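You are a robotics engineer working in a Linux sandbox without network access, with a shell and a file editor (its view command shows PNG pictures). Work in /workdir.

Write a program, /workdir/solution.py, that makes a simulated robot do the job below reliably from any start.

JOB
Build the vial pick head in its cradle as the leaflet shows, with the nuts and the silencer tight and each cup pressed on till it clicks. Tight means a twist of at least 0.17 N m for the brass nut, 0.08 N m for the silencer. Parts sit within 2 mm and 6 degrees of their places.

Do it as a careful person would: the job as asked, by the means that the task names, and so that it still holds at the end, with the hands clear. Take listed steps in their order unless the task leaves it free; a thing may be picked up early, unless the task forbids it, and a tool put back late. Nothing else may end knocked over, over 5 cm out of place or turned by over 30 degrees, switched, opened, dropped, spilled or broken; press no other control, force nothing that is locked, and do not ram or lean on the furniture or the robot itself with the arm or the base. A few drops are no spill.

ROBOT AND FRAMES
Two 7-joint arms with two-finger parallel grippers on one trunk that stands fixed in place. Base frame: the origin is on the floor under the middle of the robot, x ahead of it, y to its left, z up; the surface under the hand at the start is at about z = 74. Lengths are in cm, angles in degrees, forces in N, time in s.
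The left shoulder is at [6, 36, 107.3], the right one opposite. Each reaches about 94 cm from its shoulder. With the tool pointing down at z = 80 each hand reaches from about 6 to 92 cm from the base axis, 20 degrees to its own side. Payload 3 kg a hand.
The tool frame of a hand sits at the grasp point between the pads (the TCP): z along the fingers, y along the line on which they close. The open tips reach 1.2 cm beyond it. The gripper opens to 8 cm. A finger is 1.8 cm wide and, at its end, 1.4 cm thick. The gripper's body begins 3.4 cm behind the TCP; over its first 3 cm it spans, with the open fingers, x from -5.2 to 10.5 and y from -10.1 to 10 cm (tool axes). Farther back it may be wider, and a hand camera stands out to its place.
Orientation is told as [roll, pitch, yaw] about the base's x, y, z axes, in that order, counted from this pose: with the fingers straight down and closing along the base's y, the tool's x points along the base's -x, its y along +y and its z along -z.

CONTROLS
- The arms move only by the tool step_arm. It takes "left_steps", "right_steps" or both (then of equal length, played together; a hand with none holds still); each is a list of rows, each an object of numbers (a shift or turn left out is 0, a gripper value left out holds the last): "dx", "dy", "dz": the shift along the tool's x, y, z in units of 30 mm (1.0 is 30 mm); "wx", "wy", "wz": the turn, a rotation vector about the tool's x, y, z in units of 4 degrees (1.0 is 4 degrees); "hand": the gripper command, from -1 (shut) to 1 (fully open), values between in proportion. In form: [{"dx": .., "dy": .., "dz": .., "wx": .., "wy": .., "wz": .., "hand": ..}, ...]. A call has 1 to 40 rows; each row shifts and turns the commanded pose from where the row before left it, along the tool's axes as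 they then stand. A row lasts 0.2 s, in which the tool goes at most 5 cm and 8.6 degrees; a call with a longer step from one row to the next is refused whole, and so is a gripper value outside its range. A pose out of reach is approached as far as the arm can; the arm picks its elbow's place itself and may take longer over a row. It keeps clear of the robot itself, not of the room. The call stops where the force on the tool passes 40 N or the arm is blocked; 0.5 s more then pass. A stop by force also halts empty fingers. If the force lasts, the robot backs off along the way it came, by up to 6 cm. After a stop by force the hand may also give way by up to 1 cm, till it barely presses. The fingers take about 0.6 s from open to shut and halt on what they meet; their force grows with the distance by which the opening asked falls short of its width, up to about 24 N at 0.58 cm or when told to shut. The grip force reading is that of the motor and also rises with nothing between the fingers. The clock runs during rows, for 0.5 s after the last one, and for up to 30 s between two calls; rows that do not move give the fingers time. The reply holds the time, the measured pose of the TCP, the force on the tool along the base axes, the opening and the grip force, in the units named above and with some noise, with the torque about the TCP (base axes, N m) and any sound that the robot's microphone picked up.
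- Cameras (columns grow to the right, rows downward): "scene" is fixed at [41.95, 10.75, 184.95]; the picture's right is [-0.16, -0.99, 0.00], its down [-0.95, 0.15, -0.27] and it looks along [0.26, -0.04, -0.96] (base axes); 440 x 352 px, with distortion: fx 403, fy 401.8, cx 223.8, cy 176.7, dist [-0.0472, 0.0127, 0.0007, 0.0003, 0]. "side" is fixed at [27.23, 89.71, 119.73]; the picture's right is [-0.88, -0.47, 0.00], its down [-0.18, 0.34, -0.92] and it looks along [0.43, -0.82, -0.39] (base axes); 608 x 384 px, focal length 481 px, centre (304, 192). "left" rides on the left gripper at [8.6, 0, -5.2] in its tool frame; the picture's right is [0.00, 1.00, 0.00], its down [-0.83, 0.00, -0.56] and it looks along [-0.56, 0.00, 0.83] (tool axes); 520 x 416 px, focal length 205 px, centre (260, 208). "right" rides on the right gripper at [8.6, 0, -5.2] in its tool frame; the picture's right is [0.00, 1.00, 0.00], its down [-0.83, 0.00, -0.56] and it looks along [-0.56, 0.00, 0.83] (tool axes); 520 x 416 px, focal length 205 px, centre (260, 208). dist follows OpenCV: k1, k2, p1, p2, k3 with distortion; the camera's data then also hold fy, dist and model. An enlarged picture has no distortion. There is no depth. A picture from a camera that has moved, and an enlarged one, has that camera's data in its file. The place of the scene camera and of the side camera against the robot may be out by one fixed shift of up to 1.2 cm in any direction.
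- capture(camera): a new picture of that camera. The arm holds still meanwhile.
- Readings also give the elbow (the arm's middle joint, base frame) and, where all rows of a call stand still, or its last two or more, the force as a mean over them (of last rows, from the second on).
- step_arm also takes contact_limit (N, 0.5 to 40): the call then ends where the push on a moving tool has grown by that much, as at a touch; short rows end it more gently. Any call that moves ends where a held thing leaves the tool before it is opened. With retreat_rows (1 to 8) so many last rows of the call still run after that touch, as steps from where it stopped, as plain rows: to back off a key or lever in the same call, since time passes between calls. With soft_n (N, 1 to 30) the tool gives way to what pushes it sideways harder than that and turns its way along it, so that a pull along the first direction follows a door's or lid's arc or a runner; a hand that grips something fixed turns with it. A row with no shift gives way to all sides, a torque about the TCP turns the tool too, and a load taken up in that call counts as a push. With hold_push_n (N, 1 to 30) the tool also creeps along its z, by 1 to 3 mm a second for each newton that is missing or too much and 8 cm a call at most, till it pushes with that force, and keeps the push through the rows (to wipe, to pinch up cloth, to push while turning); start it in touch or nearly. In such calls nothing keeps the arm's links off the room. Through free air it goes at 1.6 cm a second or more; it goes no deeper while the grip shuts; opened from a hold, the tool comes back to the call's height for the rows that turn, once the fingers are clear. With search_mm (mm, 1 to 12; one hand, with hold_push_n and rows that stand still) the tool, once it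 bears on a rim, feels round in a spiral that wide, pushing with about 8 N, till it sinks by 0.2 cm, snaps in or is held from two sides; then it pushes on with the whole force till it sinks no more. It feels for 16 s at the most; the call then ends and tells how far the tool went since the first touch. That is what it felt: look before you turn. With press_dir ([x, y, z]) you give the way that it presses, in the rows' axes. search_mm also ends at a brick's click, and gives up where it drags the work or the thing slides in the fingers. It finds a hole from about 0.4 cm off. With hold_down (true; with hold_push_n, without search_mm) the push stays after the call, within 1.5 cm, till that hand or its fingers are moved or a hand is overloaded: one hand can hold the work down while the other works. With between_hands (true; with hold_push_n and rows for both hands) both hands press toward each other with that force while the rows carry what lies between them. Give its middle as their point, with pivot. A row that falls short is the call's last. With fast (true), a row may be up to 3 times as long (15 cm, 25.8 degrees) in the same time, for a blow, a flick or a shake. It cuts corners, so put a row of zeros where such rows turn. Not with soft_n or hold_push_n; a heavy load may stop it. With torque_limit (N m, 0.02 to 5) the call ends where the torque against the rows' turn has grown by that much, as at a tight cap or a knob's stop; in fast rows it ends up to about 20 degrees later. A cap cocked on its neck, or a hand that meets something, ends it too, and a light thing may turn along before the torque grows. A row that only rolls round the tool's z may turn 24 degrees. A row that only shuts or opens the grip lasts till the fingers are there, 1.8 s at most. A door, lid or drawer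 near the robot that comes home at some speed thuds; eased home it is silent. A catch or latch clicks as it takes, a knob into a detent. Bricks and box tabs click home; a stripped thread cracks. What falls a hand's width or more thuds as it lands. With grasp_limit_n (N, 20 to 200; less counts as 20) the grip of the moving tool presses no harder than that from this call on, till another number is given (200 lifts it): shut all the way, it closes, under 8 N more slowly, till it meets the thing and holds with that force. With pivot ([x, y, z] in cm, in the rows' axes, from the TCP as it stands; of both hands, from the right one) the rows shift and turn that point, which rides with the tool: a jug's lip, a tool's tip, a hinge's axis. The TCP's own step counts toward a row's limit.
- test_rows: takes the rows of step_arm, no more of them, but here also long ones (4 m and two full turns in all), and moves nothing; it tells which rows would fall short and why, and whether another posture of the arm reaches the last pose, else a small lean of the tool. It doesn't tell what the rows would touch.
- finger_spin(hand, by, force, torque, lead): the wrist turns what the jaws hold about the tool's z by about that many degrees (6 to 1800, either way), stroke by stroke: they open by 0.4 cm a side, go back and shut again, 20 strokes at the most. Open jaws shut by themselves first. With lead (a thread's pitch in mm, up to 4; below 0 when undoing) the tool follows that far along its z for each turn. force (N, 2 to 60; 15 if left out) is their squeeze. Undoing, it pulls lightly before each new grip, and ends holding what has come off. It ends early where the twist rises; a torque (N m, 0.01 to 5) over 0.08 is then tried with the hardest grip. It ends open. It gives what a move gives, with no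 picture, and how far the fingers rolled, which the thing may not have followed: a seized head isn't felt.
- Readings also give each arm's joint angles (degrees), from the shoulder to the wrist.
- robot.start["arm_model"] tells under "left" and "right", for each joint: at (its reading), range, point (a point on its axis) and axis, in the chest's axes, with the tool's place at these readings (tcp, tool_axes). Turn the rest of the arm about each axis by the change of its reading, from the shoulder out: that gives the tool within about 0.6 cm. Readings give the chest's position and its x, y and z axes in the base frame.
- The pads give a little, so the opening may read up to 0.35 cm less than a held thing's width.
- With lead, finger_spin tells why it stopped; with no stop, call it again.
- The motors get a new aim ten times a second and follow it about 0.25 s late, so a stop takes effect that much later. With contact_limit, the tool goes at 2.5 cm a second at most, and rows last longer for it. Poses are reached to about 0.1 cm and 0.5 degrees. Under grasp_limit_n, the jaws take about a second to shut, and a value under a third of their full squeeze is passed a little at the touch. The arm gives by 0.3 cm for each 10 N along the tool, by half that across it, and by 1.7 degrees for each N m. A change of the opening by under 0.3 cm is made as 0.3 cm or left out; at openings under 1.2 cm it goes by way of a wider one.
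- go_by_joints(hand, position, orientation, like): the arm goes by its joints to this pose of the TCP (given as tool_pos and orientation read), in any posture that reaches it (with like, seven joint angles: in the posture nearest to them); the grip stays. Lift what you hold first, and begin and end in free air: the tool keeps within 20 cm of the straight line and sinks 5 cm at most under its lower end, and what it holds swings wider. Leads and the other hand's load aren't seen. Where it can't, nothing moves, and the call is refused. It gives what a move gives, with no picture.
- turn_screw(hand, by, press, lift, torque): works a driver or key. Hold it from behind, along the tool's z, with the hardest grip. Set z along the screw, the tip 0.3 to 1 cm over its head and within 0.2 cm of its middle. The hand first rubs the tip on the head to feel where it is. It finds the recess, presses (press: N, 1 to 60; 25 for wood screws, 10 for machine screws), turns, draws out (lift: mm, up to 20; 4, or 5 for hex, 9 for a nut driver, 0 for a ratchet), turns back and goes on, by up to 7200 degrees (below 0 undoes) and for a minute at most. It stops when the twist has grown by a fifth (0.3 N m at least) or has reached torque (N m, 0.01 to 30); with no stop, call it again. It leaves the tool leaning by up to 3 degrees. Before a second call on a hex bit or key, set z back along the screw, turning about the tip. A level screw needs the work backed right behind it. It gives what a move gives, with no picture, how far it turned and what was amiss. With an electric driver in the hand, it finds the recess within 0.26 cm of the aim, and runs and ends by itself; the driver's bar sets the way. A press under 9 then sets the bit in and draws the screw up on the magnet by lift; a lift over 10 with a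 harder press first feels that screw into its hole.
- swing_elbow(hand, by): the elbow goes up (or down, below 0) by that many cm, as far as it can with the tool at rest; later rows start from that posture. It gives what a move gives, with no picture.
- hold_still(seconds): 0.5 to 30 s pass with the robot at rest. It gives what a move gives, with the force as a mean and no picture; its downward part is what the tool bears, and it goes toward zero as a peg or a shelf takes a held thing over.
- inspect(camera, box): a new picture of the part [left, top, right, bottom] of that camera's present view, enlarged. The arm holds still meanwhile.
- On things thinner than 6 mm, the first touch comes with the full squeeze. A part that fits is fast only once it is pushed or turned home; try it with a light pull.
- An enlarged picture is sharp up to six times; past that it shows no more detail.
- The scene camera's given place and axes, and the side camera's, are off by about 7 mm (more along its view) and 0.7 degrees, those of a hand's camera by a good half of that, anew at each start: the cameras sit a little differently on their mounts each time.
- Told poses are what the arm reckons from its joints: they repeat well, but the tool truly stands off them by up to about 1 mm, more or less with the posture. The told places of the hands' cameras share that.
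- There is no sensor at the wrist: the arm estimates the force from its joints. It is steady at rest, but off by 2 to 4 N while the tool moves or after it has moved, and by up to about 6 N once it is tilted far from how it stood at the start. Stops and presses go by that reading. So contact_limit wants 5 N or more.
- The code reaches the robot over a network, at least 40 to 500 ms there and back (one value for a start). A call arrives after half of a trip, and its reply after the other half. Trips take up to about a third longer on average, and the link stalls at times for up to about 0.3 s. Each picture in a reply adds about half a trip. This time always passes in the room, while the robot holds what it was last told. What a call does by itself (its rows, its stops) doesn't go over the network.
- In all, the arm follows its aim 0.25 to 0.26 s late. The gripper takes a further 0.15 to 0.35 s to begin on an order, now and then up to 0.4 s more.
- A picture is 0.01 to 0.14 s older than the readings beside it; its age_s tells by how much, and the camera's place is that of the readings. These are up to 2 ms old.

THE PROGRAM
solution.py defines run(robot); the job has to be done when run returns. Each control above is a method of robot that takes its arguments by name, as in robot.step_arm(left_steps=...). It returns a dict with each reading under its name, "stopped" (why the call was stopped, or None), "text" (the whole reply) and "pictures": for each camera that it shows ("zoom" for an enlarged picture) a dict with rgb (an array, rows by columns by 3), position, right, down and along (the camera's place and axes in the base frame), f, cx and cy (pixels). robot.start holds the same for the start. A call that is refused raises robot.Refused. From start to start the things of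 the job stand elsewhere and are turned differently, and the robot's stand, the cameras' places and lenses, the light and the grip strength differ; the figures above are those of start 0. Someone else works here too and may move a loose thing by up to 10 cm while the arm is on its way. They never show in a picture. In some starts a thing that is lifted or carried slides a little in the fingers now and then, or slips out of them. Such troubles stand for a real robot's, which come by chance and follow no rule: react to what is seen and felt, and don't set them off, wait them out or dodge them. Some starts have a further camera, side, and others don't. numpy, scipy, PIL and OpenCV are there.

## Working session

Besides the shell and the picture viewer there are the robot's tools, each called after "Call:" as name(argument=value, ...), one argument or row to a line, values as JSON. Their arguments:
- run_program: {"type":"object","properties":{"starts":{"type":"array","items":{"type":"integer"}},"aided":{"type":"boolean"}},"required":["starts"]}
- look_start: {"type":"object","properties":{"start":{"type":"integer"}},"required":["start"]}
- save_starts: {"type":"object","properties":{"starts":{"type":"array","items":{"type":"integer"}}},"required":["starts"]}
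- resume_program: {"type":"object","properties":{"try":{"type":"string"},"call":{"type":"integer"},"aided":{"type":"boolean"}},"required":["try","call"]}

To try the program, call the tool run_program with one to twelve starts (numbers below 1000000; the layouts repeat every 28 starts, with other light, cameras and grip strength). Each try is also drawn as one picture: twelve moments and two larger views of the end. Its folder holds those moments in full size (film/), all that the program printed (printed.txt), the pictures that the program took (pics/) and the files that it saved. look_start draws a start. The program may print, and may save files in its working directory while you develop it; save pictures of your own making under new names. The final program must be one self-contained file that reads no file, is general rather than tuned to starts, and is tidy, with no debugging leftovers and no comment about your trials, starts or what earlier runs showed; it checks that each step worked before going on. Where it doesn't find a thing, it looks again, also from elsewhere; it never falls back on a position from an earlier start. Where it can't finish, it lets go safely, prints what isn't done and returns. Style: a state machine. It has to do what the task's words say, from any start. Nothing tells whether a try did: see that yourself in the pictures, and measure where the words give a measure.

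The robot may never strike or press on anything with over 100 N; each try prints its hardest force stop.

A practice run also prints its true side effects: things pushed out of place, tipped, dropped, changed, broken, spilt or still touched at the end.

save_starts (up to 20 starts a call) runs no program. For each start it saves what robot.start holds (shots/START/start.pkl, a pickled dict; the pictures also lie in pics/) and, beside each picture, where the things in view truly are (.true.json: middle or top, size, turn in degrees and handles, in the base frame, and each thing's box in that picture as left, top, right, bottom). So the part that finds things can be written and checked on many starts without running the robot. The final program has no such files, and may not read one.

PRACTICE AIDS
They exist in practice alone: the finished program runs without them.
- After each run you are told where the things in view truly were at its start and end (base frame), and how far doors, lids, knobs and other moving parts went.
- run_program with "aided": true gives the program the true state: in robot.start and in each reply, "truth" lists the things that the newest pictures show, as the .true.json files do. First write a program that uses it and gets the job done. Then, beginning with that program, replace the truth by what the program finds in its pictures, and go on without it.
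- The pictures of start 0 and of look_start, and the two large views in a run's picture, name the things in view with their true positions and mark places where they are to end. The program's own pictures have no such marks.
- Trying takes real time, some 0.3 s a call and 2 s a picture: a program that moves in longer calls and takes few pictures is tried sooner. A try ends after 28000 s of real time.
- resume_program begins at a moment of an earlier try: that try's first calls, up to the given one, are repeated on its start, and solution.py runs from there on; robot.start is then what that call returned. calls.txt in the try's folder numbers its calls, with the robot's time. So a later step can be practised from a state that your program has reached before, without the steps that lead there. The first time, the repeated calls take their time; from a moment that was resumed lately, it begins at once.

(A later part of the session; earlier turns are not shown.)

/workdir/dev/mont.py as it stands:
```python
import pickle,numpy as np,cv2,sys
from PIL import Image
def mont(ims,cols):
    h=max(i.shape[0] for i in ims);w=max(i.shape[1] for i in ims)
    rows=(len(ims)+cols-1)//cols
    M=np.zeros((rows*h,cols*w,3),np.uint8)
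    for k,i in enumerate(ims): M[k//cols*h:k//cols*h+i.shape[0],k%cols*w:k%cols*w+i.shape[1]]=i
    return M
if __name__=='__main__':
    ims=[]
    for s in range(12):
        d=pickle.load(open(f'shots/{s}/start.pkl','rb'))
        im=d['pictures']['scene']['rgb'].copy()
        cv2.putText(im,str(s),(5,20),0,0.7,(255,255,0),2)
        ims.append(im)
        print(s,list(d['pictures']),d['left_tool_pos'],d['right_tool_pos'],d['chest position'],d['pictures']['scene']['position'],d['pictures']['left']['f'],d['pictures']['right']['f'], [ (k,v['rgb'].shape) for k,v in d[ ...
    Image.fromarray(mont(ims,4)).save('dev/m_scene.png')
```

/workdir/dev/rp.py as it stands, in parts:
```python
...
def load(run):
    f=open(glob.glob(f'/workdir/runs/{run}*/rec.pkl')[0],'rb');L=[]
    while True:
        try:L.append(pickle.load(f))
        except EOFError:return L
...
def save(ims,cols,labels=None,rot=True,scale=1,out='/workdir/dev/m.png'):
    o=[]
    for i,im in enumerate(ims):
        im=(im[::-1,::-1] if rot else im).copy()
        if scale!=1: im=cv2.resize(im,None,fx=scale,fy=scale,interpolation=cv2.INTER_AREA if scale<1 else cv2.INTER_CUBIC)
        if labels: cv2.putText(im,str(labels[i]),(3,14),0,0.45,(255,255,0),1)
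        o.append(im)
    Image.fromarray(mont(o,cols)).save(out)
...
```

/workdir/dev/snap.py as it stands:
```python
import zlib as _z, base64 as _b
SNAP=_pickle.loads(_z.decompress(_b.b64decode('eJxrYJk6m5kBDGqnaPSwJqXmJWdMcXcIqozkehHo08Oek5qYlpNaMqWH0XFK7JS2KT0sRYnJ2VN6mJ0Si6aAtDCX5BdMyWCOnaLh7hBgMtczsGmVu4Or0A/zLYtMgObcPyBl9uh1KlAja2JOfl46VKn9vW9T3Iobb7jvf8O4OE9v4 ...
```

```bash
cd /workdir && cat dev/src/50_cell.py
```

```text
# ---------------------------------------------------------------- handling

HOVER = 4.5
GOOD_FIT = 0.55


@dataclass(frozen=True)
class Place:
    """Where a part belongs: its station on the manifold, and its foot's height as it enters and when it is home."""
    shape: Shape
    station: float
    mouth: float
    home: float

    def part(self, manifold):
        return Part(self.shape, manifold.point(self.station, up=self.home), UP, max(0.0, -self.home))

    def skin(self, manifold):
        if self.shape is PLATE:
            return Bar(manifold.point(0, up=self.home), manifold.along).skin(PLATE_SIZE)
        return self.part(manifold).skin()


class Cell:
    """What is known of the bench, and the moves of the two hands over it."""

    def __init__(self, robot):
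        readings = dict(robot.start)
        self.left, self.right = Hand(robot, 'left', readings), Hand(robot, 'right', readings)
        self.bench = BENCH_GUESS
        self.leaflet = np.empty((0, 3))
        self.rack = self.plate = None
        self.loose, self.filled = [], []

    def other(self, hand):
        return self.right if hand is self.left else self.left

    def obstacles(self, without=None):
        """Points on everything that stands on the bench but the leaflet."""
        manifold = self.left.manifold
        skins = [part.skin() for part in self.loose if part is not without]
        skins += [place.skin(manifold) for place in self.filled]
        skins += [bar.skin(size) for bar, size in ((self.rack, RACK_SIZE), (self.plate, PLATE_SIZE))
                  if bar is not None and bar is not without]
        return np.vstack([manifold_skin(manifold), *skins])

    # ---- getting about

    def park(self, hand):
        home = hand.shoulder + (34, 4 * hand.side, -6)
        if np.linalg.norm(hand.pos - home) > 2:
            over = max(hand.pos[2], self.bench + 14)
            hand.travel(home, tool_axes(-25 * hand.side), over)

    def travel(self, hand, pos, axes, width=None):
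        """Takes a hand to a pose, over whatever stands on the way, once the other one is out of it."""
        self.park(self.other(hand))
        over = self.bench + 16
        if self.left.manifold is not None:
            points = self.obstacles()
            gaps = gaps_to_path(points, hand.pos, pos)
            hang, span = hand.load_size()
            body = max(body_depth(hand.axes), body_depth(axes))
            over = 1.5 + max(points[gaps < span + 2, 2].max(initial=self.bench + 1) + hang,
                             points[gaps < 16, 2].max(initial=self.bench) + body)
        hand.travel(pos, axes, over, width)

    def overlook(self, hand, place, height=24.0):
        """A wide picture with that place of the bench in its middle, below the fingers."""
        axes = tool_axes(0.0, (0, -12, 0))
        pos = hand.within_reach(at_height(place, self.bench + height) - (0.55 * height - 2, 0, 0), axes)
        self.travel(hand, pos, axes, 8.0)
        return hand.look()

    # ---- finding loose parts

    def identify(self, hand, tint, place):
        """The part that a coloured patch is, or None."""
        view = hand.look(around([place], 2.2))
        fits = [fit_part(Part(shape, at_height(place, self.bench), UP), [view], (1, 1, 0.03), reach=0.9)
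                for shape in (NUT, SPACER, CUP) if shape.tint == tint]
        part, share = max(fits, key=lambda fit: fit[1])
        return part if share > GOOD_FIT else None

    def take_stock(self, hand, view):
        """Brings the list of nuts, spacers and cups up to date with a wide picture."""
        patches = [(tint, place) for tint, place in coloured_patches(view, self.bench + 1.0)
                   if self.is_on_open_bench(view, place)]
        for part in [part for part in self.loose if part.shape.tint]:
            same = [patch for patch in patches if patch[0] == part.shape.tint and level_gap(patch[1], part.middle) < 0.8]
            patches = [patch for patch in patches if not any(patch is match for match in same)]
            if not same and view.sees(part.middle):
                self.loose.remove(part)
        for tint, place in patches:
            part = self.identify(hand, tint, place)
            if part and all(level_gap(part.middle, known.middle) > 1.0 for known in self.loose):
                self.loose.append(part)

    def is_on_open_bench(self, view, place):
        """Tells whether the line of sight to a place passes neither the manifold nor the leaflet."""
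        things = np.vstack([self.leaflet, manifold_skin(self.left.manifold),
                            *(filled.skin(self.left.manifold) for filled in self.filled)])
        sight = unit(place - view.pos)
        nearer = things[(things - place) @ sight < 0.5]
        return np.linalg.norm(np.cross(nearer - place, sight), axis=1).min(initial=9) > 0.7

    def read_rack(self, hand, rack):
        """Lists the stems and the silencer that stand in the rack."""
        self.rack, self.loose = rack, [part for part in self.loose if not part.sunk]
        for half in (RACK_STATIONS[:3], RACK_STATIONS[3:]):
            view = hand.look(around([rack.point(s, up=up) for s in half for up in (0, 4)], 1.8))
            for station in half:
                fits = [fit_part(Part(shape, rack.point(station, up=-shape.spigot), UP, shape.spigot), [view],
                                 (1, 1, 0.03), reach=0.5) for shape in (STEM, SILENCER)]
                self.loose += [part for part, share in fits if share > GOOD_FIT][:1]

    # ---- picking up and putting down

    def grasp_point(self, part, axes):
        """Where the tool holds a part, high enough to keep the fingertips off the bench."""
        point = part.point(part.shape.grip_height)
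        tips = PAD_HALF * abs(axes[2, 0]) + 2.5 * abs(axes[2, 1]) + 1.2 * abs(axes[2, 2])
        return at_height(point, max(point[2], self.bench + tips + 0.12))

    def best_pose(self, hand, options, opening, without):
        """Of poses given as (cost, place, axes), the one that is cheapest with its reach and its room, or None."""
        rated = [(cost + 2 * max(0.0, 1.2 - spare), pos, axes) for cost, pos, axes in options
                 if (spare := hand.spare_reach(pos, axes)) > 0.15 and hand.spare_turn(yaw_and_lean(axes)[0], pos) > 6]
        obstacles = np.vstack([self.obstacles(without), self.leaflet])
        best, lowest = None, np.inf
        for cost, pos, axes in sorted(rated, key=lambda option: option[0]):
            if cost >= lowest:
                break
            room = hand.room(pos, axes, opening, obstacles, self.bench)
            cost += 8 * max(0.0, 1.0 - room)
            if room > 0.25 and cost < lowest:
                best, lowest = (pos, axes), cost
        return best

    def plan_grasp(self, hand, part, steepest_pitch=0):
        """The tool's axes for taking a part with the most room and the least lean, or None."""
        liked, options = self.liked_yaw(hand, part), []
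        for yaw in range(0, 360, 10):
            for pitch in range(-steepest_pitch, steepest_pitch + 1, 5):
                for roll in (0, -7, 7, -14, 14) if abs(pitch) > 30 else (0,):
                    axes = tool_axes(yaw) @ turn([0, pitch, 0]) @ turn([roll, 0, 0])
                    cost = abs(hand.unwrap(yaw, part.foot) - liked) / 150 + abs(pitch) / 25 + abs(roll) / 4
                    options.append((cost, self.grasp_point(part, axes), axes))
        pose = self.best_pose(hand, options, part.shape.opening, part)
        return pose and pose[1]

    def liked_yaw(self, hand, part):
        if part.sunk:
            return hand.unwrap(heading(self.rack.along) + 40, part.foot)
        return heading(hand.manifold.along) + 30 if hand is self.left else heading(part.foot - hand.shoulder)

    def pick(self, hand, part, axes):
        """Measures a part from close by and takes it."""
        shape, back = part.shape, -axes[:, 2]
        self.travel(hand, self.grasp_point(part, axes) + HOVER * back, axes, shape.opening)
        hand.settle()
        seen, share = fit_part(part, [hand.look_at(part, 1.0)], (1, 1, 0.03), reach=0.8)
        if share < GOOD_FIT:
            raise Trouble(f'a {shape.name} is not where it was seen')
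        part.foot, part.axis = seen.foot, seen.axis
        point = self.grasp_point(part, hand.axes)
        if hand.feel(point + (HOVER - 1) * back, point, force=9):
            raise Trouble(f'the {hand.name} hand met something on its way down to a {shape.name}')
        hand.grip(0.0)
        if not -0.45 < hand.width - shape.grip_width < 0.25:
            raise Trouble(f'the {hand.name} hand missed a {shape.name}')
        self.loose.remove(part)
        hand.held = replace(part, sunk=0.0).seen_from(hand.axes, hand.pos)
        hand.held.foot[1] -= hand.held.point(shape.grip_height)[1]
        hand.go((hand.pos + (part.sunk + 0.8) * UP, hand.axes), pace=0.8)

    def check_hold(self, hand, view):
        """Measures how the part lies in the fingers."""
        loose = hand.axes @ np.diag([0.15, 0.05, 0.25])
        seen, share = fit_part(hand.carried, [view], loose, lean=3.0, reach=0.6, slide=hand.axes[:, 0])
        if share < GOOD_FIT:
            raise Trouble(f'the {hand.held.shape.name} is not seen in the {hand.name} hand')
        hand.held = seen.seen_from(hand.axes, hand.pos)

    def upright_pose(self, hand, foot, axes):
        """The pose of the tool, next to these axes, in which the held part stands upright on that point."""
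        lean = swing(axes @ hand.held.axis, UP)
        if np.linalg.norm(lean) > 1.0:
            axes = turn(lean) @ axes
        return foot - axes @ hand.held.foot, axes

    def plan_drop(self, hand):
        """A free spot of the bench that both hands reach with ease, and the tool's axes there."""
        obstacles, taker = self.obstacles(), self.other(hand)
        manifold = hand.manifold
        front = np.sign(np.cross(UP, manifold.along) @ (hand.shoulder - manifold.top))
        spots = [at_height(manifold.point(station, front * across), self.bench)
                 for station in np.arange(-8, 24, 1.5) for across in np.arange(9, 20, 1.5)]
        options = []
        for spot in spots:
            gap = np.linalg.norm((obstacles - spot)[:, :2], axis=1).min()
            if gap > 3.0 and min(hand.spare_reach(spot + UP), taker.spare_reach(spot + UP)) > 2.5:
                options.append((level_gap(spot, manifold.point(4, front * 13)) + 4 * max(0.0, 3.8 - gap), spot))
        for _, spot in sorted(options, key=lambda option: option[0]):
            for twist in (0, 20, -20, 40, -40, 65, -65, 90, -90):
                pos, axes = self.upright_pose(hand, spot, turn(UP * twist) @ hand.axes)
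                if (hand.spare_turn(yaw_and_lean(axes)[0], pos) > 6
                        and hand.room(pos, axes, hand.held.shape.opening, obstacles, -np.inf) > 0.8):
                    return spot, axes
        raise Trouble('there is no free spot on the bench')

    def put_down(self, hand):
        """Stands the held part on the bench where both hands reach it, and returns it."""
        spot, axes = self.plan_drop(hand)
        self.travel(hand, *self.upright_pose(hand, spot + 1.5 * UP, axes))
        self.check_hold(hand, hand.look_at(hand.carried, 0.8))
        pos, axes = self.upright_pose(hand, spot, hand.axes)
        if angle_between(axes[:, 2], hand.axes[:, 2]) > 0.5:
            hand.go((pos + UP, axes))
        hand.feel(pos - 0.4 * UP, force=6, pace=0.3)
        part = Part(hand.held.shape, at_height(hand.carried.foot, self.bench), UP)
        self.let_go(hand)
        self.loose.append(part)
        return part

    def let_go(self, hand, back=3.5):
        opening, hand.held = getattr(hand.held, 'shape', PLATE).opening, None
        hand.grip(opening)
        hand.go((hand.pos - back * hand.axes[:, 2], hand.axes), pace=1.5)

    # ---- the keeper plate

    def plan_plate_grasp(self, plate):
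        """The upright pose for taking the plate by its middle, or None."""
        hand, pos = self.left, at_height(plate.top, plate.top[2] + 0.35)
        options = [(1.0 - way * plate.along @ hand.manifold.along, pos, tool_axes(heading(way * plate.along)))
                   for way in (1, -1)]
        return self.best_pose(hand, options, PLATE.opening, self.plate) if hand.spare_reach(pos) > 0.8 else None

    def plan_plate_shift(self):
        """The shortest free way over the bench to where the plate can be taken."""
        plate, obstacles = self.plate, np.vstack([self.obstacles(self.plate), self.leaflet])
        obstacles = obstacles[obstacles[:, 2] < self.bench + 2]

        def gap(shift):
            ends = (plate.point(station) + shift for station in (-9, 9))
            return gaps_to_path(obstacles, *ends).min() - 2.2

        least, inward = min(1.0, gap(0) - 0.05), heading(self.left.shoulder - plate.top)
        for length in np.arange(2.0, 25.0):
            for angle in sorted(range(-80, 81, 10), key=abs):
                shift = length * bearing(inward + angle)
                goal = Bar(plate.top + shift, plate.along)
                if (self.left.spare_reach(goal.top) > 2.0 and gap(shift) > 1.2
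                        and all(gap(share * shift) > least for share in np.linspace(0.1, 0.9, 9))
                        and self.plan_plate_grasp(goal)):
                    return shift
        raise Trouble('there is no free way to draw the plate nearer')

    def drag_plate(self):
        """Draws the plate nearer with the tips of the shut fingers pressed on it."""
        hand, plate, shift = self.left, self.plate, self.plan_plate_shift()
        obstacles, options = np.vstack([self.obstacles(plate), self.leaflet]), []
        for station in (0, -2.5, 2.5, -5, 5, -7, 7):
            for yaw in range(0, 360, 15):
                for pitch in range(-45, 46, 5):
                    axes = tool_axes(yaw) @ turn([0, pitch, 0])
                    pos = plate.point(station) - axes @ (-0.8 * np.sign(axes[2, 0]) * min(1, abs(pitch) / 10), 0, 1.1)
                    options.append((abs(station) / 4 + abs(pitch) / 30 + abs(hand.unwrap(yaw, pos)) / 250
                                    + 0.5 * abs(axes[:, 0] @ plate.along), pos, axes))
        options = [(cost, pos, axes) for cost, pos, axes in options if hand.spare_reach(pos - 0.4 * UP, axes) > 0.5
                   and all(hand.room(pos + share * shift, axes, 0.0, obstacles, self.bench) > 0.9 for share in (0.5, 1))]
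        pose = self.best_pose(hand, options, 0.0, plate)
        if pose is None:
            raise Trouble('the plate is out of reach')
        pos, axes = pose
        self.travel(hand, pos + 2.0 * UP, axes, 0.0)
        if not hand.feel(pos - 0.8 * UP, force=7, pace=0.3) or hand.pos[2] > pos[2] + 0.6:
            raise Trouble('the fingers did not come down on the plate')
        start = hand.pos - 0.15 * UP
        hand.play(hand.rows([(start, hand.axes), (start + shift, hand.axes)], 0.8))
        hand.go((hand.pos + 3 * UP, hand.axes))

    def pick_plate(self, pose):
        hand, (pos, axes) = self.left, pose
        self.travel(hand, hand.within_reach(pos + HOVER * UP, axes, 0.3), axes, PLATE.opening)
        hand.settle()
        plate = fit_plate(self.plate, hand.look(self.plate.skin(PLATE_SIZE * (0.7, 1.4, 1))), held=False)
        if plate is None:
            raise Trouble('the plate is not where it was seen')
        self.plate = plate = Bar(plate.top, plate.along * np.sign(-plate.along @ axes[:, 0]))
        pos, axes = at_height(plate.top, pos[2]), tool_axes(heading(plate.along))
        hand.go((pos + 2.5 * UP, axes))
        if hand.feel(pos, force=9):
            raise Trouble('the hand met something on its way down to the plate')
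        hand.grip(0.0)
        if not -0.45 < hand.width - PLATE.grip_width < 0.25:
            raise Trouble('the hand missed the plate')
        top = plate.seen_from(hand.axes, hand.pos).top * (1, 0, 1)
        self.plate, hand.held = None, Bar(top, hand.axes.T @ at_height(-hand.axes[:, 0], 0))
        hand.go((hand.pos + UP, hand.axes), pace=0.5)
```

```bash
cd /workdir && cat dev/src/60_job.py; cat dev/build.sh dev/rec.py dev/full.py dev/mksnap.py
```

```text
# ---------------------------------------------------------------- the job

class State(Enum):
    CALIBRATE = auto()
    SURVEY = auto()
    GATHER = auto()
    STEMS = auto()
    KEEPER = auto()
    NUTS = auto()
    SILENCER = auto()
    SPACERS = auto()
    CUPS = auto()
    INSPECT = auto()
    RECOVER = auto()
    GIVE_UP = auto()
    DONE = auto()


# The leaflet's steps in their order, with the places that each of them fills.
STEPS = {
    State.STEMS: [Place(STEM, station, 0.0, -1.4) for station in STEM_HOLES],
    State.KEEPER: [Place(PLATE, 0.0, STEM_TOP + PLATE_SIZE[2], PLATE_TOP)],
    State.NUTS: [Place(NUT, station, STUD_TOP, PLATE_TOP) for station in STUDS],
    State.SILENCER: [Place(SILENCER, PORT, 0.0, -0.6)],
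    State.SPACERS: [Place(SPACER, station, STEM_TOP, PLATE_TOP) for station in STEM_HOLES],
    State.CUPS: [Place(CUP, station, STEM_TOP, BARB_FOOT) for station in STEM_HOLES],
}
THREADS = {NUT: (1.0, 0.25), SILENCER: (0.907, 0.13)}  # pitch in mm, twist to tighten to


class Job(Cell):
    """The states of the job. Each does a piece of it, checks it and returns the next state."""

    def open_places(self):
        return [(state, place) for state, places in STEPS.items() for place in places if place not in self.filled]

    def next_state(self):
        return next((state for state, _ in self.open_places()), State.INSPECT)

    def missing(self):
        """The shapes of which fewer are known than are still to be fitted."""
        known = [part.shape for part in self.loose] + [PLATE] * (self.plate is not None)
        known += [getattr(hand.held, 'shape', PLATE) for hand in (self.left, self.right) if hand.held]
        return set(Counter(place.shape for _, place in self.open_places()) - Counter(known))

    # ---- getting ready

    def calibrate(self):
        left, right = self.left, self.right
        if left.manifold is None:
            for x, y in ((66, 12), (70, 25), (66, -2), (58, 12), (66, 40), (60, -15)):
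                self.travel(left, np.array([x, y, BENCH_GUESS + 23]), tool_axes(0))
                rough = spot_manifold(left)
                if rough:
                    break
            else:
                raise Trouble('the manifold was not found')
            calibrate_camera(left, rough)
            self.bench = left.manifold.top[2] - MANIFOLD_HEIGHT
            self.survey_from(left, left.manifold.point(-24))
        self.travel(right, right.within_reach(left.manifold.point(PORT, up=20)), tool_axes(25))
        calibrate_camera(right, left.manifold)
        return State.SURVEY

    def survey_from(self, hand, place):
        view = self.overlook(hand, place)
        if not len(self.leaflet):
            self.leaflet = spot_leaflet(view, self.bench, self.left.manifold.top)
        missing = self.missing()
        if PLATE in missing:
            self.plate = spot_plate(view, self.bench + PLATE_SIZE[2])
        if missing & {STEM, SILENCER} and (rack := spot_rack(view, self.bench)):
            self.read_rack(hand, rack)
        if place[1] < self.left.manifold.top[1] + 10 or hand.held is not None:
            self.take_stock(hand, view)

    def survey(self):
        """Looks over the bench, from more and more places, till every part is found."""
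        middle = self.left.manifold.top
        for hand, x, y in ((self.right, -3, -27), (self.left, -1, 24), (self.left, -12, 0), (self.right, 8, -18),
                           (self.right, -10, -38), (self.left, 8, 10), (self.left, -10, 34), (self.left, 8, 30)):
            if self.missing():
                self.survey_from(hand, middle + (x, y, 0))
        if self.missing():
            raise Trouble('not found: ' + ', '.join(sorted(shape.name for shape in self.missing())))
        return State.GATHER

    def gather(self):
        """Fetches with the right hand what the left one does not reach, the nearest things first."""
        far = [part for part in self.loose if part.shape.tint and self.left.spare_reach(part.middle) < 1.0]
        for part in sorted(far, key=lambda part: level_gap(part.foot, self.right.shoulder)):
            axes = self.plan_grasp(self.right, part, 55)
            if axes is not None:
                self.pick(self.right, part, axes)
                self.put_down(self.right)
                return State.GATHER
        return self.next_state()

    # ---- the leaflet's steps

    def obtain(self, hand, shape):
        """Gets a part of that shape into the hand, upright, if need be from the other hand by way of the bench."""
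        if hand.held:
            return
        parts = sorted((part for part in self.loose if part.shape is shape),
                       key=lambda part: level_gap(part.foot, hand.manifold.top))
        for part in parts:
            axes = self.plan_grasp(hand, part)
            if axes is not None:
                return self.pick(hand, part, axes)
        for giver in (self.other(hand), hand):
            for part in parts:
                axes = self.plan_grasp(giver, part, 55)
                if axes is not None:
                    self.pick(giver, part, axes)
                    self.put_down(giver)
                    return self.obtain(hand, shape)
        raise Trouble(f'no {shape.name} can be reached')

    def offer(self, hand, place):
        """Brings the held part right over its place, and returns the point at which it enters."""
        mouth = hand.manifold.point(place.station, up=place.mouth)
        axes = tool_axes(heading(hand.manifold.along * hand.side))
        self.travel(hand, *self.upright_pose(hand, mouth + 1.5 * UP, axes))
        hand.settle()
        view = hand.look(around(np.vstack([hand.carried.skin(), mouth]), 0.9))
        self.check_hold(hand, view)
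        if place.shape is not NUT:
            hole = fit_hole(view, view.grey, mouth, STEM.bore[0] if place.mouth else 0.49)
            mouth = mouth if hole is None else hole
        hand.align(*self.upright_pose(hand, mouth + 0.3 * UP, hand.axes), hand.held.foot)
        return mouth

    def short_of_home(self, hand, place):
        return hand.carried.foot[2] - hand.manifold.top[2] - place.home

    def lower(self, hand, place, force):
        """Lowers the held part toward its home till it meets that force; returns by how much it is short."""
        hand.feel(hand.pos - (self.short_of_home(hand, place) + 0.15 + 0.02 * force) * UP, force=force, pace=0.3)
        return self.short_of_home(hand, place)

    def confirm(self, hand, place):
        """Checks in a picture that the part sits in its place."""
        home = place.part(hand.manifold)
        seen, share = fit_part(home, [hand.look_at(home, 0.8)], (0.04, 0.04, 0.5), lean=1.0, reach=0.6,
                               slide=hand.axes[:, 0])
        print('confirm', place.shape.name, place.station, seen.foot - home.foot, round(seen.tilt, 1), round(share, 2))
        self.filled.append(place)

    def slide_on(self):
        """Sets a stem into its hole, or a spacer over its stem."""
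        hand, place = self.left, self.open_places()[0][1]
        self.obtain(hand, place.shape)
        self.offer(hand, place)
        short = self.lower(hand, place, 8)
        print('short', round(short, 2))
        if short > 0.3:
            raise Trouble(f'the {place.shape.name} does not go home')
        self.let_go(hand)
        self.confirm(hand, place)
        return self.next_state()

    def fit_keeper(self):
        hand, place = self.left, self.open_places()[0][1]
        if not hand.held:
            pose = self.plan_plate_grasp(self.plate)
            if pose is None:
                self.drag_plate()
                self.plate = spot_plate(self.overlook(hand, self.plate.top), self.bench + PLATE_SIZE[2])
                if self.plate is None:
                    raise Trouble('the plate is not seen')
                return State.KEEPER
            self.pick_plate(pose)
        manifold = hand.manifold
        axes = tool_axes(heading(manifold.along))
        self.travel(hand, manifold.point(0, up=place.mouth + 1.0) - axes @ hand.held.top, axes)
        hand.settle()
        seen = fit_plate(hand.carried, hand.look(hand.carried.skin(PLATE_SIZE * (0.7, 1.2, 1))), held=True)
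        if seen is None:
            raise Trouble('the plate is not seen in the hand')
        print('plate', hand.carried, seen)
        hand.held = seen.seen_from(hand.axes, hand.pos)
        axes = turn(swing(seen.along, manifold.along)) @ hand.axes
        hand.align(manifold.point(0, up=place.mouth + 0.2) - axes @ hand.held.top, axes, hand.held.top)
        hand.feel(hand.pos - (place.mouth + 0.45 - place.home) * UP, force=8, pace=0.3)
        short = hand.carried.top[2] - manifold.top[2] - place.home
        print('short', round(short, 2))
        if short > 0.3:
            raise Trouble('the plate does not go home')
        self.let_go(hand)
        self.filled.append(place)
        return self.next_state()

    def screw_on(self):
        """Screws a nut on its stud, or the silencer into its port."""
        place = self.open_places()[0][1]
        hand = self.left if place.shape is NUT else self.right
        lead, twist = THREADS[place.shape]
        self.obtain(hand, place.shape)
        self.offer(hand, place)
        print('short', round(self.lower(hand, place, 6), 2))
        for _ in range(4):
            reply = hand.call('finger_spin', hand=hand.name, by=1800, force=15, torque=twist, lead=lead)
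            print(reply['text'][:reply['text'].find('time_s')], reply['stopped'], self.short_of_home(hand, place),
                  {k: v for k, v in reply.items() if not k.startswith(('left', 'right', 'chest', 'truth', 'text'))})
            if self.short_of_home(hand, place) < 0.2 or reply['stopped']:
                break
        self.let_go(hand)
        self.confirm(hand, place)
        return self.next_state()

    def press_on(self):
        """Presses a cup on its barb."""
        hand, place = self.left, self.open_places()[0][1]
        self.obtain(hand, CUP)
        self.offer(hand, place)
        print('short', round(self.lower(hand, place, 25), 2), hand.readings['stopped'], hand.readings['text'][-200:])
        self.let_go(hand)
        self.confirm(hand, place)
        return self.next_state()

    def inspect(self):
        self.park(self.left)
        return State.DONE

    def recover(self):
        return State.GIVE_UP

    def give_up(self):
        return State.DONE


def run(robot):
    job = Job(robot)
    actions = {State.CALIBRATE: job.calibrate, State.SURVEY: job.survey, State.GATHER: job.gather,
               State.STEMS: job.slide_on, State.KEEPER: job.fit_keeper, State.NUTS: job.screw_on,
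               State.SILENCER: job.screw_on, State.SPACERS: job.slide_on, State.CUPS: job.press_on,
               State.INSPECT: job.inspect, State.RECOVER: job.recover, State.GIVE_UP: job.give_up}
    state = State.CALIBRATE
    while state is not State.DONE:
        try:
            state = actions[state]()
        except Trouble as trouble:
            print(f'{state.name.lower()}: {trouble}')
            state = State.RECOVER
#!/bin/bash
# usage: dev/build.sh [tail.py ...]
cd /workdir && cat dev/src/*.py "$@" > solution.py && python3 -m py_compile solution.py && wc -l solution.py


# ================= dev only
import pickle as _pickle, time as _time, traceback as _tb
np.set_printoptions(precision=2, suppress=True, linewidth=200)
class Rec:
    def __init__(s, robot):
        s.robot = robot; s.Refused = robot.Refused; s.start = robot.start; s.cost = {}; s.n = 0; s.truth = robot.start.get('truth')
        s.f = open('rec.pkl', 'wb'); s.put('start', {}, robot.start)
    def put(s, name, kw, r):
        if isinstance(r, dict):
            r = dict(r)
            r['pictures'] = {k: dict(v, rgb=cv2.imencode('.png', np.asarray(v['rgb']))[1]) for k, v in (r.get('pictures') or {}).items()}
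            if r.get('truth'): s.truth = r['truth']
        _pickle.dump((name, kw, r), s.f); s.f.flush()
    def __getattr__(s, name):
        def f(**kw):
            s.n += 1; t = _time.time()
            try: r = getattr(s.robot, name)(**kw)
            except s.robot.Refused as e:
                s.put(name, kw, str(e)); raise
            c = s.cost.setdefault(name, [0, 0]); c[0] += 1; c[1] += _time.time() - t
            s.put(name, kw, r); return r
        return f
def dev_main(robot, body):
    r = robot if type(robot).__name__ == 'Replay' else Rec(robot)
    globals()["REC"] = r; t = _time.process_time()
    try: body(r)
    except Exception: print(_tb.format_exc()[-1500:])
    print('calls', r.n, 'cpu %.0f' % (_time.process_time() - t), {k: (v[0], round(v[1])) for k, v in r.__dict__.get('cost', {}).items()})
_fit = fit_part
FITS = []
def fit_part(guess, views, *a, **k):
    p, share = _fit(guess, views, *a, **k); FITS.append((REC.n, views[-1], guess, p, share)); return p, share
def _plain(o):
    if isinstance(o, Shape): return ('Shape', o.name.upper())
    if isinstance(o, (Part, Bar, Place)): return (type(o).__name__, {k: _plain(v) for k, v in o.__dict__.items()})
    if isinstance(o, list): return [_plain(v) for v in o]
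    if isinstance(o, np.ndarray): return ('A', np.round(o, 4).tolist() if o.size < 100 else np.round(o, 1).tolist())
    return o.item() if isinstance(o, np.generic) else o
def _rich(o):
    if isinstance(o, list): return [_rich(v) for v in o]
    if not isinstance(o, tuple): return o
    if o[0] == 'Shape': return globals()[o[1]]
    if o[0] == 'A': return np.array(o[1], float) if len(o[1]) else np.empty((0, 3))
    return globals()[o[0]](**{k: _rich(v) for k, v in o[1].items()})
def snap(c):
    d = {k: _plain(v) for k, v in c.__dict__.items() if k not in ('left', 'right')}
    for h in (c.left, c.right): d[h.name] = {k: _plain(getattr(h, k)) for k in ('mount', 'manifold', 'held')}
    return d
def unsnap(c, d):
    for k, v in d.items():
        if k in ('left', 'right'):
            for a, b in v.items(): setattr(getattr(c, k), a, _rich(b))
        else: setattr(c, k, _rich(v))
_run = run
def _wrap(name):
    f = getattr(Job, name)
    def g(self):
        if type(REC).__name__ != 'Replay': _pickle.dump(snap(self), open(f'snap_{REC.n + OFFSET}_{name}.pkl', 'wb'))
        globals()['JOB'] = self
        if name in STOP_AT: raise SystemError('stop')
        print(f'[{REC.n} {self.left.readings["time_s"]:.0f}s {name}]', end=' '); return f(self)
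    setattr(Job, name, g)
OFFSET = globals().get('OFFSET', 0); STOP_AT = globals().get('STOP_AT', ())
if 'SNAP' in globals():
    def _first(self):
        unsnap(self, SNAP); return State[FIRST] if 'FIRST' in globals() else self.next_state()
    Job.calibrate = _first
for _n in 'calibrate survey gather slide_on fit_keeper screw_on press_on inspect recover give_up'.split():
    if not (_n == 'calibrate' and 'SNAP' in globals()): _wrap(_n)
def run(robot): dev_main(robot, _run)
import sys,glob,pickle,zlib,base64
f=glob.glob(f'/workdir/runs/{sys.argv[1]}*/snap_{sys.argv[2]}*.pkl');assert len(f)==1,f
d=pickle.load(open(f[0],'rb'));print(f[0])
open('/workdir/dev/snap.py','w').write("import zlib as _z, base64 as _b\nSNAP=_pickle.loads(_z.decompress(_b.b64decode(%r)))\n"%base64.b64encode(zlib.compress(pickle.dumps(d))).decode())
```

```bash
cd /workdir && ls runs/ && ls runs/015_start0 && cat runs/015_start0/printed.txt; cat runs/015_start7/printed.txt; cd dev; cat rp.py; cat fits.py
```

```text
002_start1
003_start0
004_start0
005_start0
006_start0
006_start4
006_start7
006_start8
007_start0
008_start8
009_start1
009_start2
009_start3
009_start5
009_start6
010_start4
010_start7
010_start8
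011_start4
011_start7
012_start0
013_start0
014_start0
015_start0
015_start7
calls.txt
film
film.png
pics
printed.txt
rec.pkl
snap_0_calibrate.pkl
snap_57_survey.pkl
snap_71_gather.pkl
snap_78_give_up.pkl
snap_78_recover.pkl
solution.py
[0 0s calibrate] [57 74s survey] [71 81s gather] gather: the right arm was stopped: stopped in row 10 (right hand): the held thing left the tool; the commanded pose is now the measured one
[78 95s recover] [78 95s give_up] calls 78 cpu 10 {'step_arm': (27, 67), 'capture': (3, 3), 'hold_still': (17, 21), 'inspect': (31, 27)}
[0 0s calibrate] [57 88s survey] [71 95s gather] [82 124s gather] [93 146s gather] gather: the right hand missed a cup
[98 157s recover] [98 157s give_up] calls 98 cpu 11 {'step_arm': (41, 124), 'capture': (3, 4), 'hold_still': (19, 24), 'inspect': (35, 41)}
"""offline helpers: load a recorded run; replay the current source on it"""
import pickle,glob,sys,types,numpy as np,cv2
from PIL import Image
sys.path.insert(0,'/workdir/dev')
from mont import mont
np.set_printoptions(precision=2,suppress=True,linewidth=200)
def src(*tails):
    m=types.ModuleType('sol');sys.modules['sol']=m
    code=''.join(open(f).read() for f in sorted(glob.glob('/workdir/dev/src/*.py'))+list(tails))
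    open('/tmp/sol.py','w').write(code)
    exec(compile(code,'/tmp/sol.py','exec'),m.__dict__);return m
def dec(r):
    if not isinstance(r,dict): return r
    r=dict(r);r['pictures']={k:dict(v,rgb=cv2.imdecode(v['rgb'],1)) for k,v in r['pictures'].items()};return r
def load(run):
    f=open(glob.glob(f'/workdir/runs/{run}*/rec.pkl')[0],'rb');L=[]
    while True:
        try:L.append(pickle.load(f))
        except EOFError:return L
class End(BaseException):pass
class Replay:
    replay=True
    class Refused(Exception):pass
    def __init__(s,run,stop=None): s.L=load(run);s.start=dec(s.L[0][2]);s.n=0;s.stop=stop;s.truth=s.start.get('truth')
    def __getattr__(s,name):
        def f(**kw):
            s.n+=1
            if s.n>=len(s.L) or (s.stop and s.n>s.stop): raise End('end')
            n,k,r=s.L[s.n]
            if n!=name: raise End(f'diverged at {s.n}: {name} vs {n}')
            if isinstance(r,str): raise s.Refused(r)
            if r.get('truth'): s.truth=r['truth']
            return dec(r)
        return f
def views(S,run,mounts=None):
    """call number -> View (with .hand, .width)"""
    L=load(run);out={};last=dict(L[0][2])
    for i,(n,k,r) in enumerate(L):
        if not isinstance(r,dict):continue
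        last.update(r)
        if n in('capture','inspect') and k['camera'] in('left','right'):
            h=k['camera'];p=list(dec(r)['pictures'].values())[0]
            v=S.View(p,last[h+'_tool_pos'],(mounts or {}).get(h,np.zeros(6)),last[h+'_gripper_width']);v.hand=h;v.truth=last.get('truth');out[i]=v
    return out
def img(v,gain=1.0): return np.clip(v.rgb*gain,0,255).astype(np.uint8).copy()
def dots(im,px,col=(255,0,0),r=0):
    for u in np.atleast_2d(px):
        if np.isfinite(u).all() and abs(u).max()<5000:
            if r: cv2.circle(im,(int(u[0]),int(u[1])),r,col,1)
            elif 0<=u[0]<im.shape[1] and 0<=u[1]<im.shape[0]: im[int(u[1]),int(u[0])]=col
def draw_part(S,im,v,part,col=(255,0,0)):
    p,n,b=S.outline(part,v);dots(im,v.project(part.foot+p@S.frame_about(part.axis).T),col)
def save(ims,cols,labels=None,rot=True,scale=1,out='/workdir/dev/m.png'):
    o=[]
    for i,im in enumerate(ims):
        im=(im[::-1,::-1] if rot else im).copy()
        if scale!=1: im=cv2.resize(im,None,fx=scale,fy=scale,interpolation=cv2.INTER_AREA if scale<1 else cv2.INTER_CUBIC)
        if labels: cv2.putText(im,str(labels[i]),(3,14),0,0.45,(255,255,0),1)
        o.append(im)
    Image.fromarray(mont(o,cols)).save(out)
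if __name__=='__main__':
    import argparse
    a=argparse.ArgumentParser();a.add_argument('run');a.add_argument('-c',type=int,default=3);a.add_argument('-n',default='0-9999');a.add_argument('-s',type=float,default=.8);a.add_argument('-t',action='store_true');a=a.parse_args()
    want=[]
    for t in a.n.split(','):
        x,_,y=t.partition('-');want+=range(int(x),int(y or x)+1)
    L=load(a.run)
    if a.t:
        for i in want:
            if i>=len(L):break
            n,k,r=L[i]
            if isinstance(r,str): print(i,n,'REFUSED',r[:150]);continue
            h='left' if 'left_steps' in k or k.get('hand')=='left' or k.get('camera')=='left' else 'right' if 'right_steps' in k or 'hand' in k or 'camera' in k else h if i and 'h' in dir() else 'left'
            kk={x:(len(y) if x.endswith('steps') else y) for x,y in k.items() if x not in('box','camera','seconds')}
            if 'time_s' in r and h+'_tool_pos' in r: print(i,'%.0fs'%r['time_s'],n[:6],kk,r[h+'_tool_pos'],r[h+'_orientation'],'F',r[h+'_force'],'w',r[h+'_gripper_width'],r[h+'_grip_force'],(r['stopped'] or '')[:60],*[f'{x}={y}' for x,y in r.items() if not x.startswith(('left','right','chest')) and x not in('stopped','text','time_s','pictures','truth','arm_model')])
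            else: print(i,n,kk)
    else:
        ims=[(i,list(dec(L[i][2])['pictures'].values())[0]['rgb']) for i in want if 0<i<len(L) and L[i][0] in('capture','inspect') and isinstance(L[i][2],dict)]
        print([i for i,_ in ims]);save([m for _,m in ims],a.c,[i for i,_ in ims],scale=a.s)
"""usage: fits.py RUN tail calls [cols] [scale]: replay and draw the fits made at these calls"""
from rp import *
import io,contextlib
run,tail=sys.argv[1:3];want=[]
for t in sys.argv[3].split(','):
    x,_,y=t.partition('-');want+=range(int(x),int(y or x)+1)
S=src('/workdir/dev/rec.py',tail);R=Replay(run,max(want))
try:
    with contextlib.redirect_stdout(io.StringIO()) as o:S.run(R)
except End as e:print(e)
D={}
for n,v,g,p,share in S.FITS:
    if n in want:
        im,l=D.setdefault(n,[img(v,1.2),str(n)]);draw_part(S,im,v,p,(255,0,0) if share>.6 else (0,255,255));D[n][1]+=' %s %.2f'%(p.shape.name[:4],share)
save([d[0] for d in D.values()],int(sys.argv[4]) if len(sys.argv)>4 else 3,[d[1] for d in D.values()],scale=float(sys.argv[5]) if len(sys.argv)>5 else 1)
```

```bash
cd /workdir/dev && python3 rp.py 015_start0 -t -n 62-90 | cut -c1-330; echo; python3 rp.py 015_start7 -t -n 66-100 | cut -c1-300
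```

```text
62 inspect {}
63 inspect {}
64 inspect {}
65 inspect {}
66 inspect {}
67 inspect {}
68 inspect {}
69 inspect {}
70 inspect {}
71 inspect {}
72 86s step_a {'right_steps': 10} [69.02, -36.3, 79.98] [-0.1, 0.2, -0.4] F [0.5, 0.5, 0.5] w 3.08 0.0 
73 87s hold_s {} [69.02, -36.26, 79.99] [-0.1, 0.2, -0.4] F [0.4, 0.6, 0.5] w 3.08 0.0 
74 inspect {}
75 91s step_a {'right_steps': 15, 'contact_limit': 9} [69.15, -36.0, 75.38] [-0.1, 0.2, -0.4] F [0.2, 0.2, 0.9] w 3.08 0.1 
76 92s step_a {'right_steps': 1} [69.14, -36.0, 75.38] [-0.1, 0.2, -0.4] F [0.2, 0.2, 1.0] w 1.83 24.2 
77 93s step_a {'right_steps': 1} [69.13, -36.01, 76.19] [-0.1, 0.2, -0.4] F [1.7, -0.6, -1.4] w 1.83 24.6 
78 95s step_a {'right_steps': 27} [67.85, -26.5, 79.14] [-0.2, 0.2, -0.4] F [0.8, 0.1, -0.1] w 0.0 19.1 stopped in row 10 (right hand): the held thing left the tool stopped in row 10 (right hand)=the held thing left the tool; the commanded pose is now the measured one

66 inspect {}
67 inspect {}
68 inspect {}
69 inspect {}
70 inspect {}
71 inspect {}
72 104s step_a {'right_steps': 8} [57.74, -24.1, 80.01] [0.0, 0.2, 29.8] F [-1.4, 1.4, 1.0] w 3.09 0.1 
73 105s hold_s {} [57.76, -24.11, 80.02] [0.0, 0.1, 29.7] F [-1.3, 1.9, 0.7] w 3.09 0.0 
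74 inspect {}
75 109s step_a {'right_steps': 15, 'contact_limit': 9} [57.76, -24.1, 75.51] [0.0, 0.1, 29.7] F [-0.1, -0.2, 1.6] w 3.09 0.0 
76 111s step_a {'right_steps': 1} [57.75, -24.1, 75.52] [0.0, 0.1, 29.7] F [-0.1, -0.3, 1.8] w 1.83 40.9 
77 112s step_a {'right_steps': 1} [57.73, -24.1, 76.31] [0.1, 0.2, 29.7] F [0.4, 0.6, -1.5] w 1.83 41.1 
78 117s step_a {'right_steps': 23} [63.51, 8.07, 77.08] [0.0, 0.1, 29.7] F [-1.3, 0.5, 1.0] w 1.83 41.0 
79 inspect {}
80 120s step_a {'right_steps': 9, 'contact_limit': 6} [63.38, 7.86, 75.52] [0.1, 0.0, 29.7] F [-0.8, -0.1, 6.5] w 1.83 41.4 
81 122s step_a {'right_steps': 1} [63.38, 7.86, 75.52] [0.0, 0.1, 29.7] F [-0.4, 0.0, 1.4] w 3.13 0.2 
82 124s step_a {'right_steps': 5} [63.43, 7.86, 78.72] [0.0, 0.1, 29.7] F [-0.8, -0.9, -1.2] w 3.13 0.1 
83 127s step_a {'right_steps': 12} [63.21, -21.32, 79.94] [-0.2, -0.1, 10.1] F [-1.0, 0.3, -0.3] w 3.13 0.0 
84 128s hold_s {} [63.21, -21.31, 79.93] [-0.3, 0.0, 10.1] F [-1.1, 0.5, -0.1] w 3.13 0.1 
85 inspect {}
86 132s step_a {'right_steps': 14, 'contact_limit': 9} [63.21, -21.28, 75.55] [-0.3, 0.0, 10.1] F [-1.3, 1.1, 1.5] w 3.13 0.1 
87 134s step_a {'right_steps': 1} [63.2, -21.28, 75.54] [-0.3, 0.0, 10.1] F [-1.1, 1.3, 1.5] w 1.83 40.7 
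88 135s step_a {'right_steps': 1} [63.18, -21.28, 76.27] [-0.3, 0.0, 10.1] F [0.0, 1.2, 0.1] w 1.83 41.0 
89 140s step_a {'right_steps': 22} [68.08, 9.44, 77.26] [-0.1, -0.1, 10.1] F [-1.4, 0.9, 1.2] w 1.83 41.0 
90 inspect {}
91 143s step_a {'right_steps': 9, 'contact_limit': 6} [68.02, 9.43, 75.54] [0.0, -0.2, 10.1] F [-0.2, 1.4, 4.5] w 1.83 40.8 
92 145s step_a {'right_steps': 1} [68.02, 9.43, 75.53] [-0.1, -0.1, 10.1] F [-1.6, 1.1, 0.0] w 3.13 0.1 
93 146s step_a {'right_steps': 5} [67.94, 9.38, 78.7] [-0.1, -0.1, 10.1] F [-1.1, 0.6, -0.8] w 3.13 0.1 
94 151s step_a {'right_steps': 15} [68.5, -24.09, 79.89] [-0.1, -0.1, 10.1] F [-0.9, 1.1, 1.6] w 2.81 0.1 
95 152s hold_s {} [68.5, -24.09, 79.89] [-0.1, -0.1, 10.1] F [-0.9, 1.1, 1.5] w 2.81 0.1 
96 inspect {}
97 156s step_a {'right_steps': 15, 'contact_limit': 9} [68.46, -24.23, 75.31] [-0.1, 0.0, 10.1] F [-0.4, 1.2, -0.2] w 2.81 0.2 
98 157s step_a {'right_steps': 1} [68.47, -24.23, 75.31] [0.2, 0.4, 10.1] F [-0.9, 1.7, -0.1] w 0.99 41.1 
```

```bash
cd /workdir/dev && python3 rp.py 015_start7 -n 74,79,96 -c 3 -s 1.0; ls ../runs/015_start7/film; cat ../runs/015_start7/calls.txt | tail -5
```

```text
[74, 79, 96]
00_0s.png
01_13s.png
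02_26s.png
03_44s.png
04_57s.png
05_70s.png
06_82s.png
07_95s.png
08_105s.png
09_127s.png
10_143s.png
11_158s.png
94 150.6 s step_arm
95 151.9 s hold_still
96 152.2 s inspect
97 156.1 s step_arm
98 157.4 s step_arm
```

View /workdir/dev/m.png

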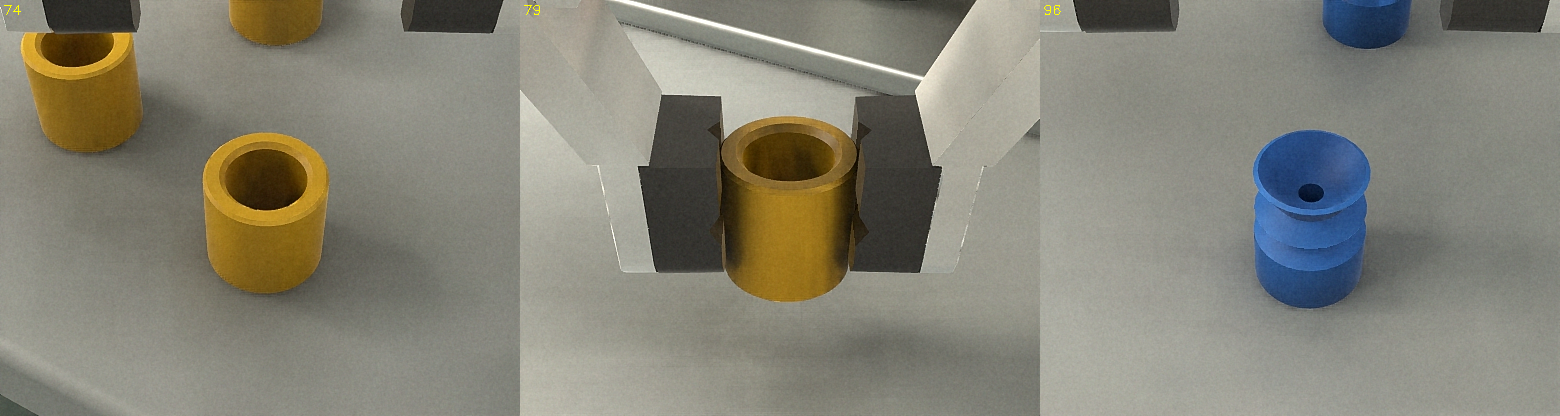

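View /workdir/runs/015_start7/film.png

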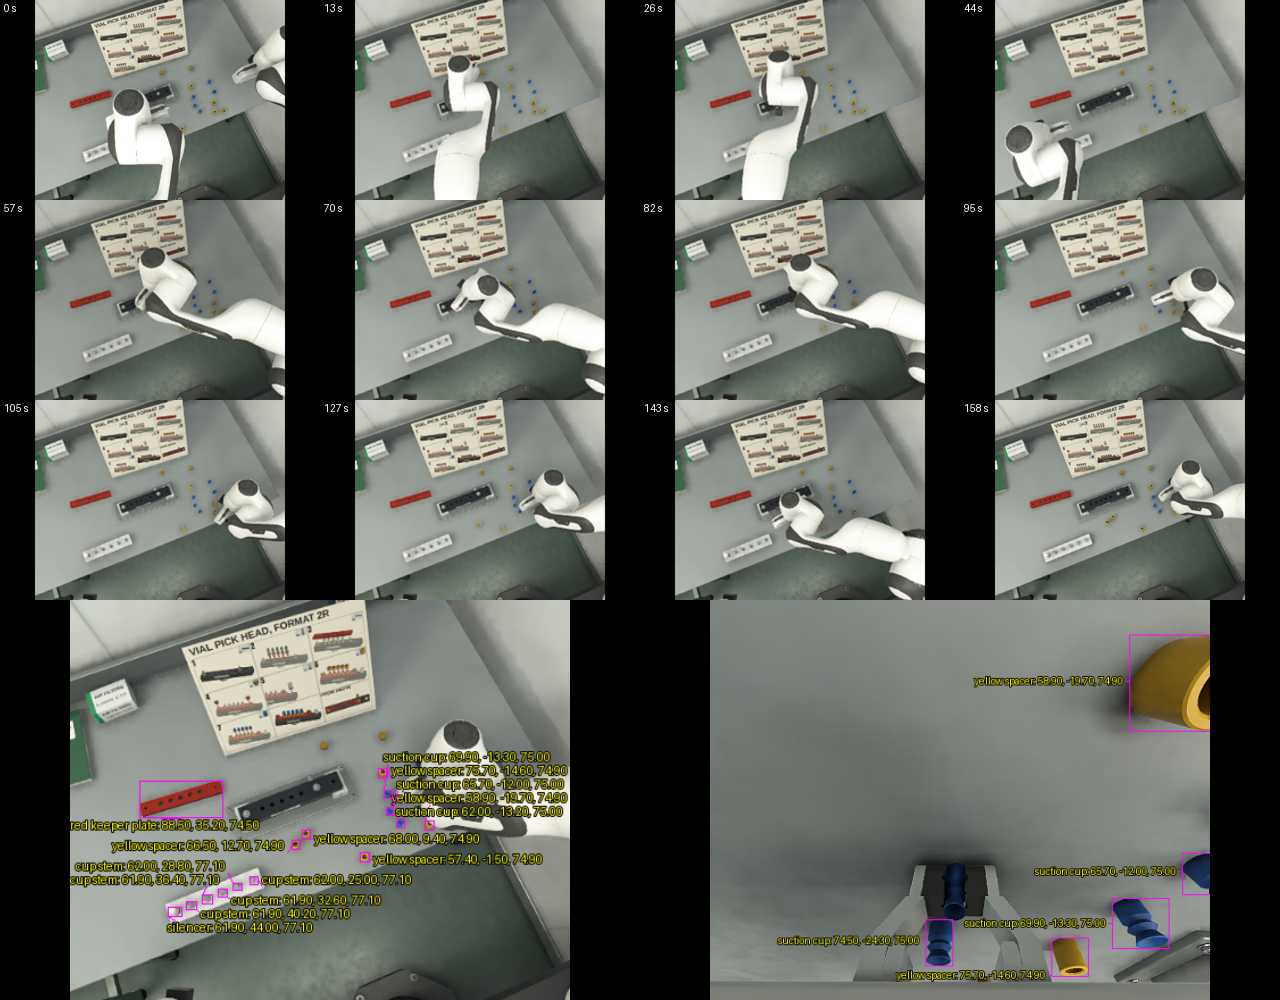

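```bash
cd /workdir/dev && python3 - <<'E'
from rp import *
for run in ('015_start7','015_start0'):
    L=load(run);prev={}
    print(run)
    for i,(n,k,r) in enumerate(L):
        if isinstance(r,dict) and r.get('truth') and i>56:
            t=r['truth']
            if i==58: print(t[0])
            s=[(x['name'][:8],np.round(x.get('middle',x.get('top')),1).tolist()) for x in t if 'spacer' in x['name'] or 'suction' in x['name']]
            if s!=prev: print(i,n,s)
            prev=s
E
python3 -c "
from PIL import Image
im=Image.open('/workdir/runs/015_start7/film.png');print(im.size)
im.crop((860,820,1060,990)).resize((1000,850),Image.BICUBIC).save('/workdir/dev/m.png')"
```

```text
015_start7
(1280, 1000)Traceback (most recent call last):
  File "<stdin>", line 9, in <module>
    return _wrapfunc(a, 'round', decimals=decimals, out=out)
    return _wrapit(obj, method, *args, **kwds)
    result = getattr(arr, method)(*args, **kwds)
TypeError: unsupported operand type(s) for *: 'NoneType' and 'float'
```

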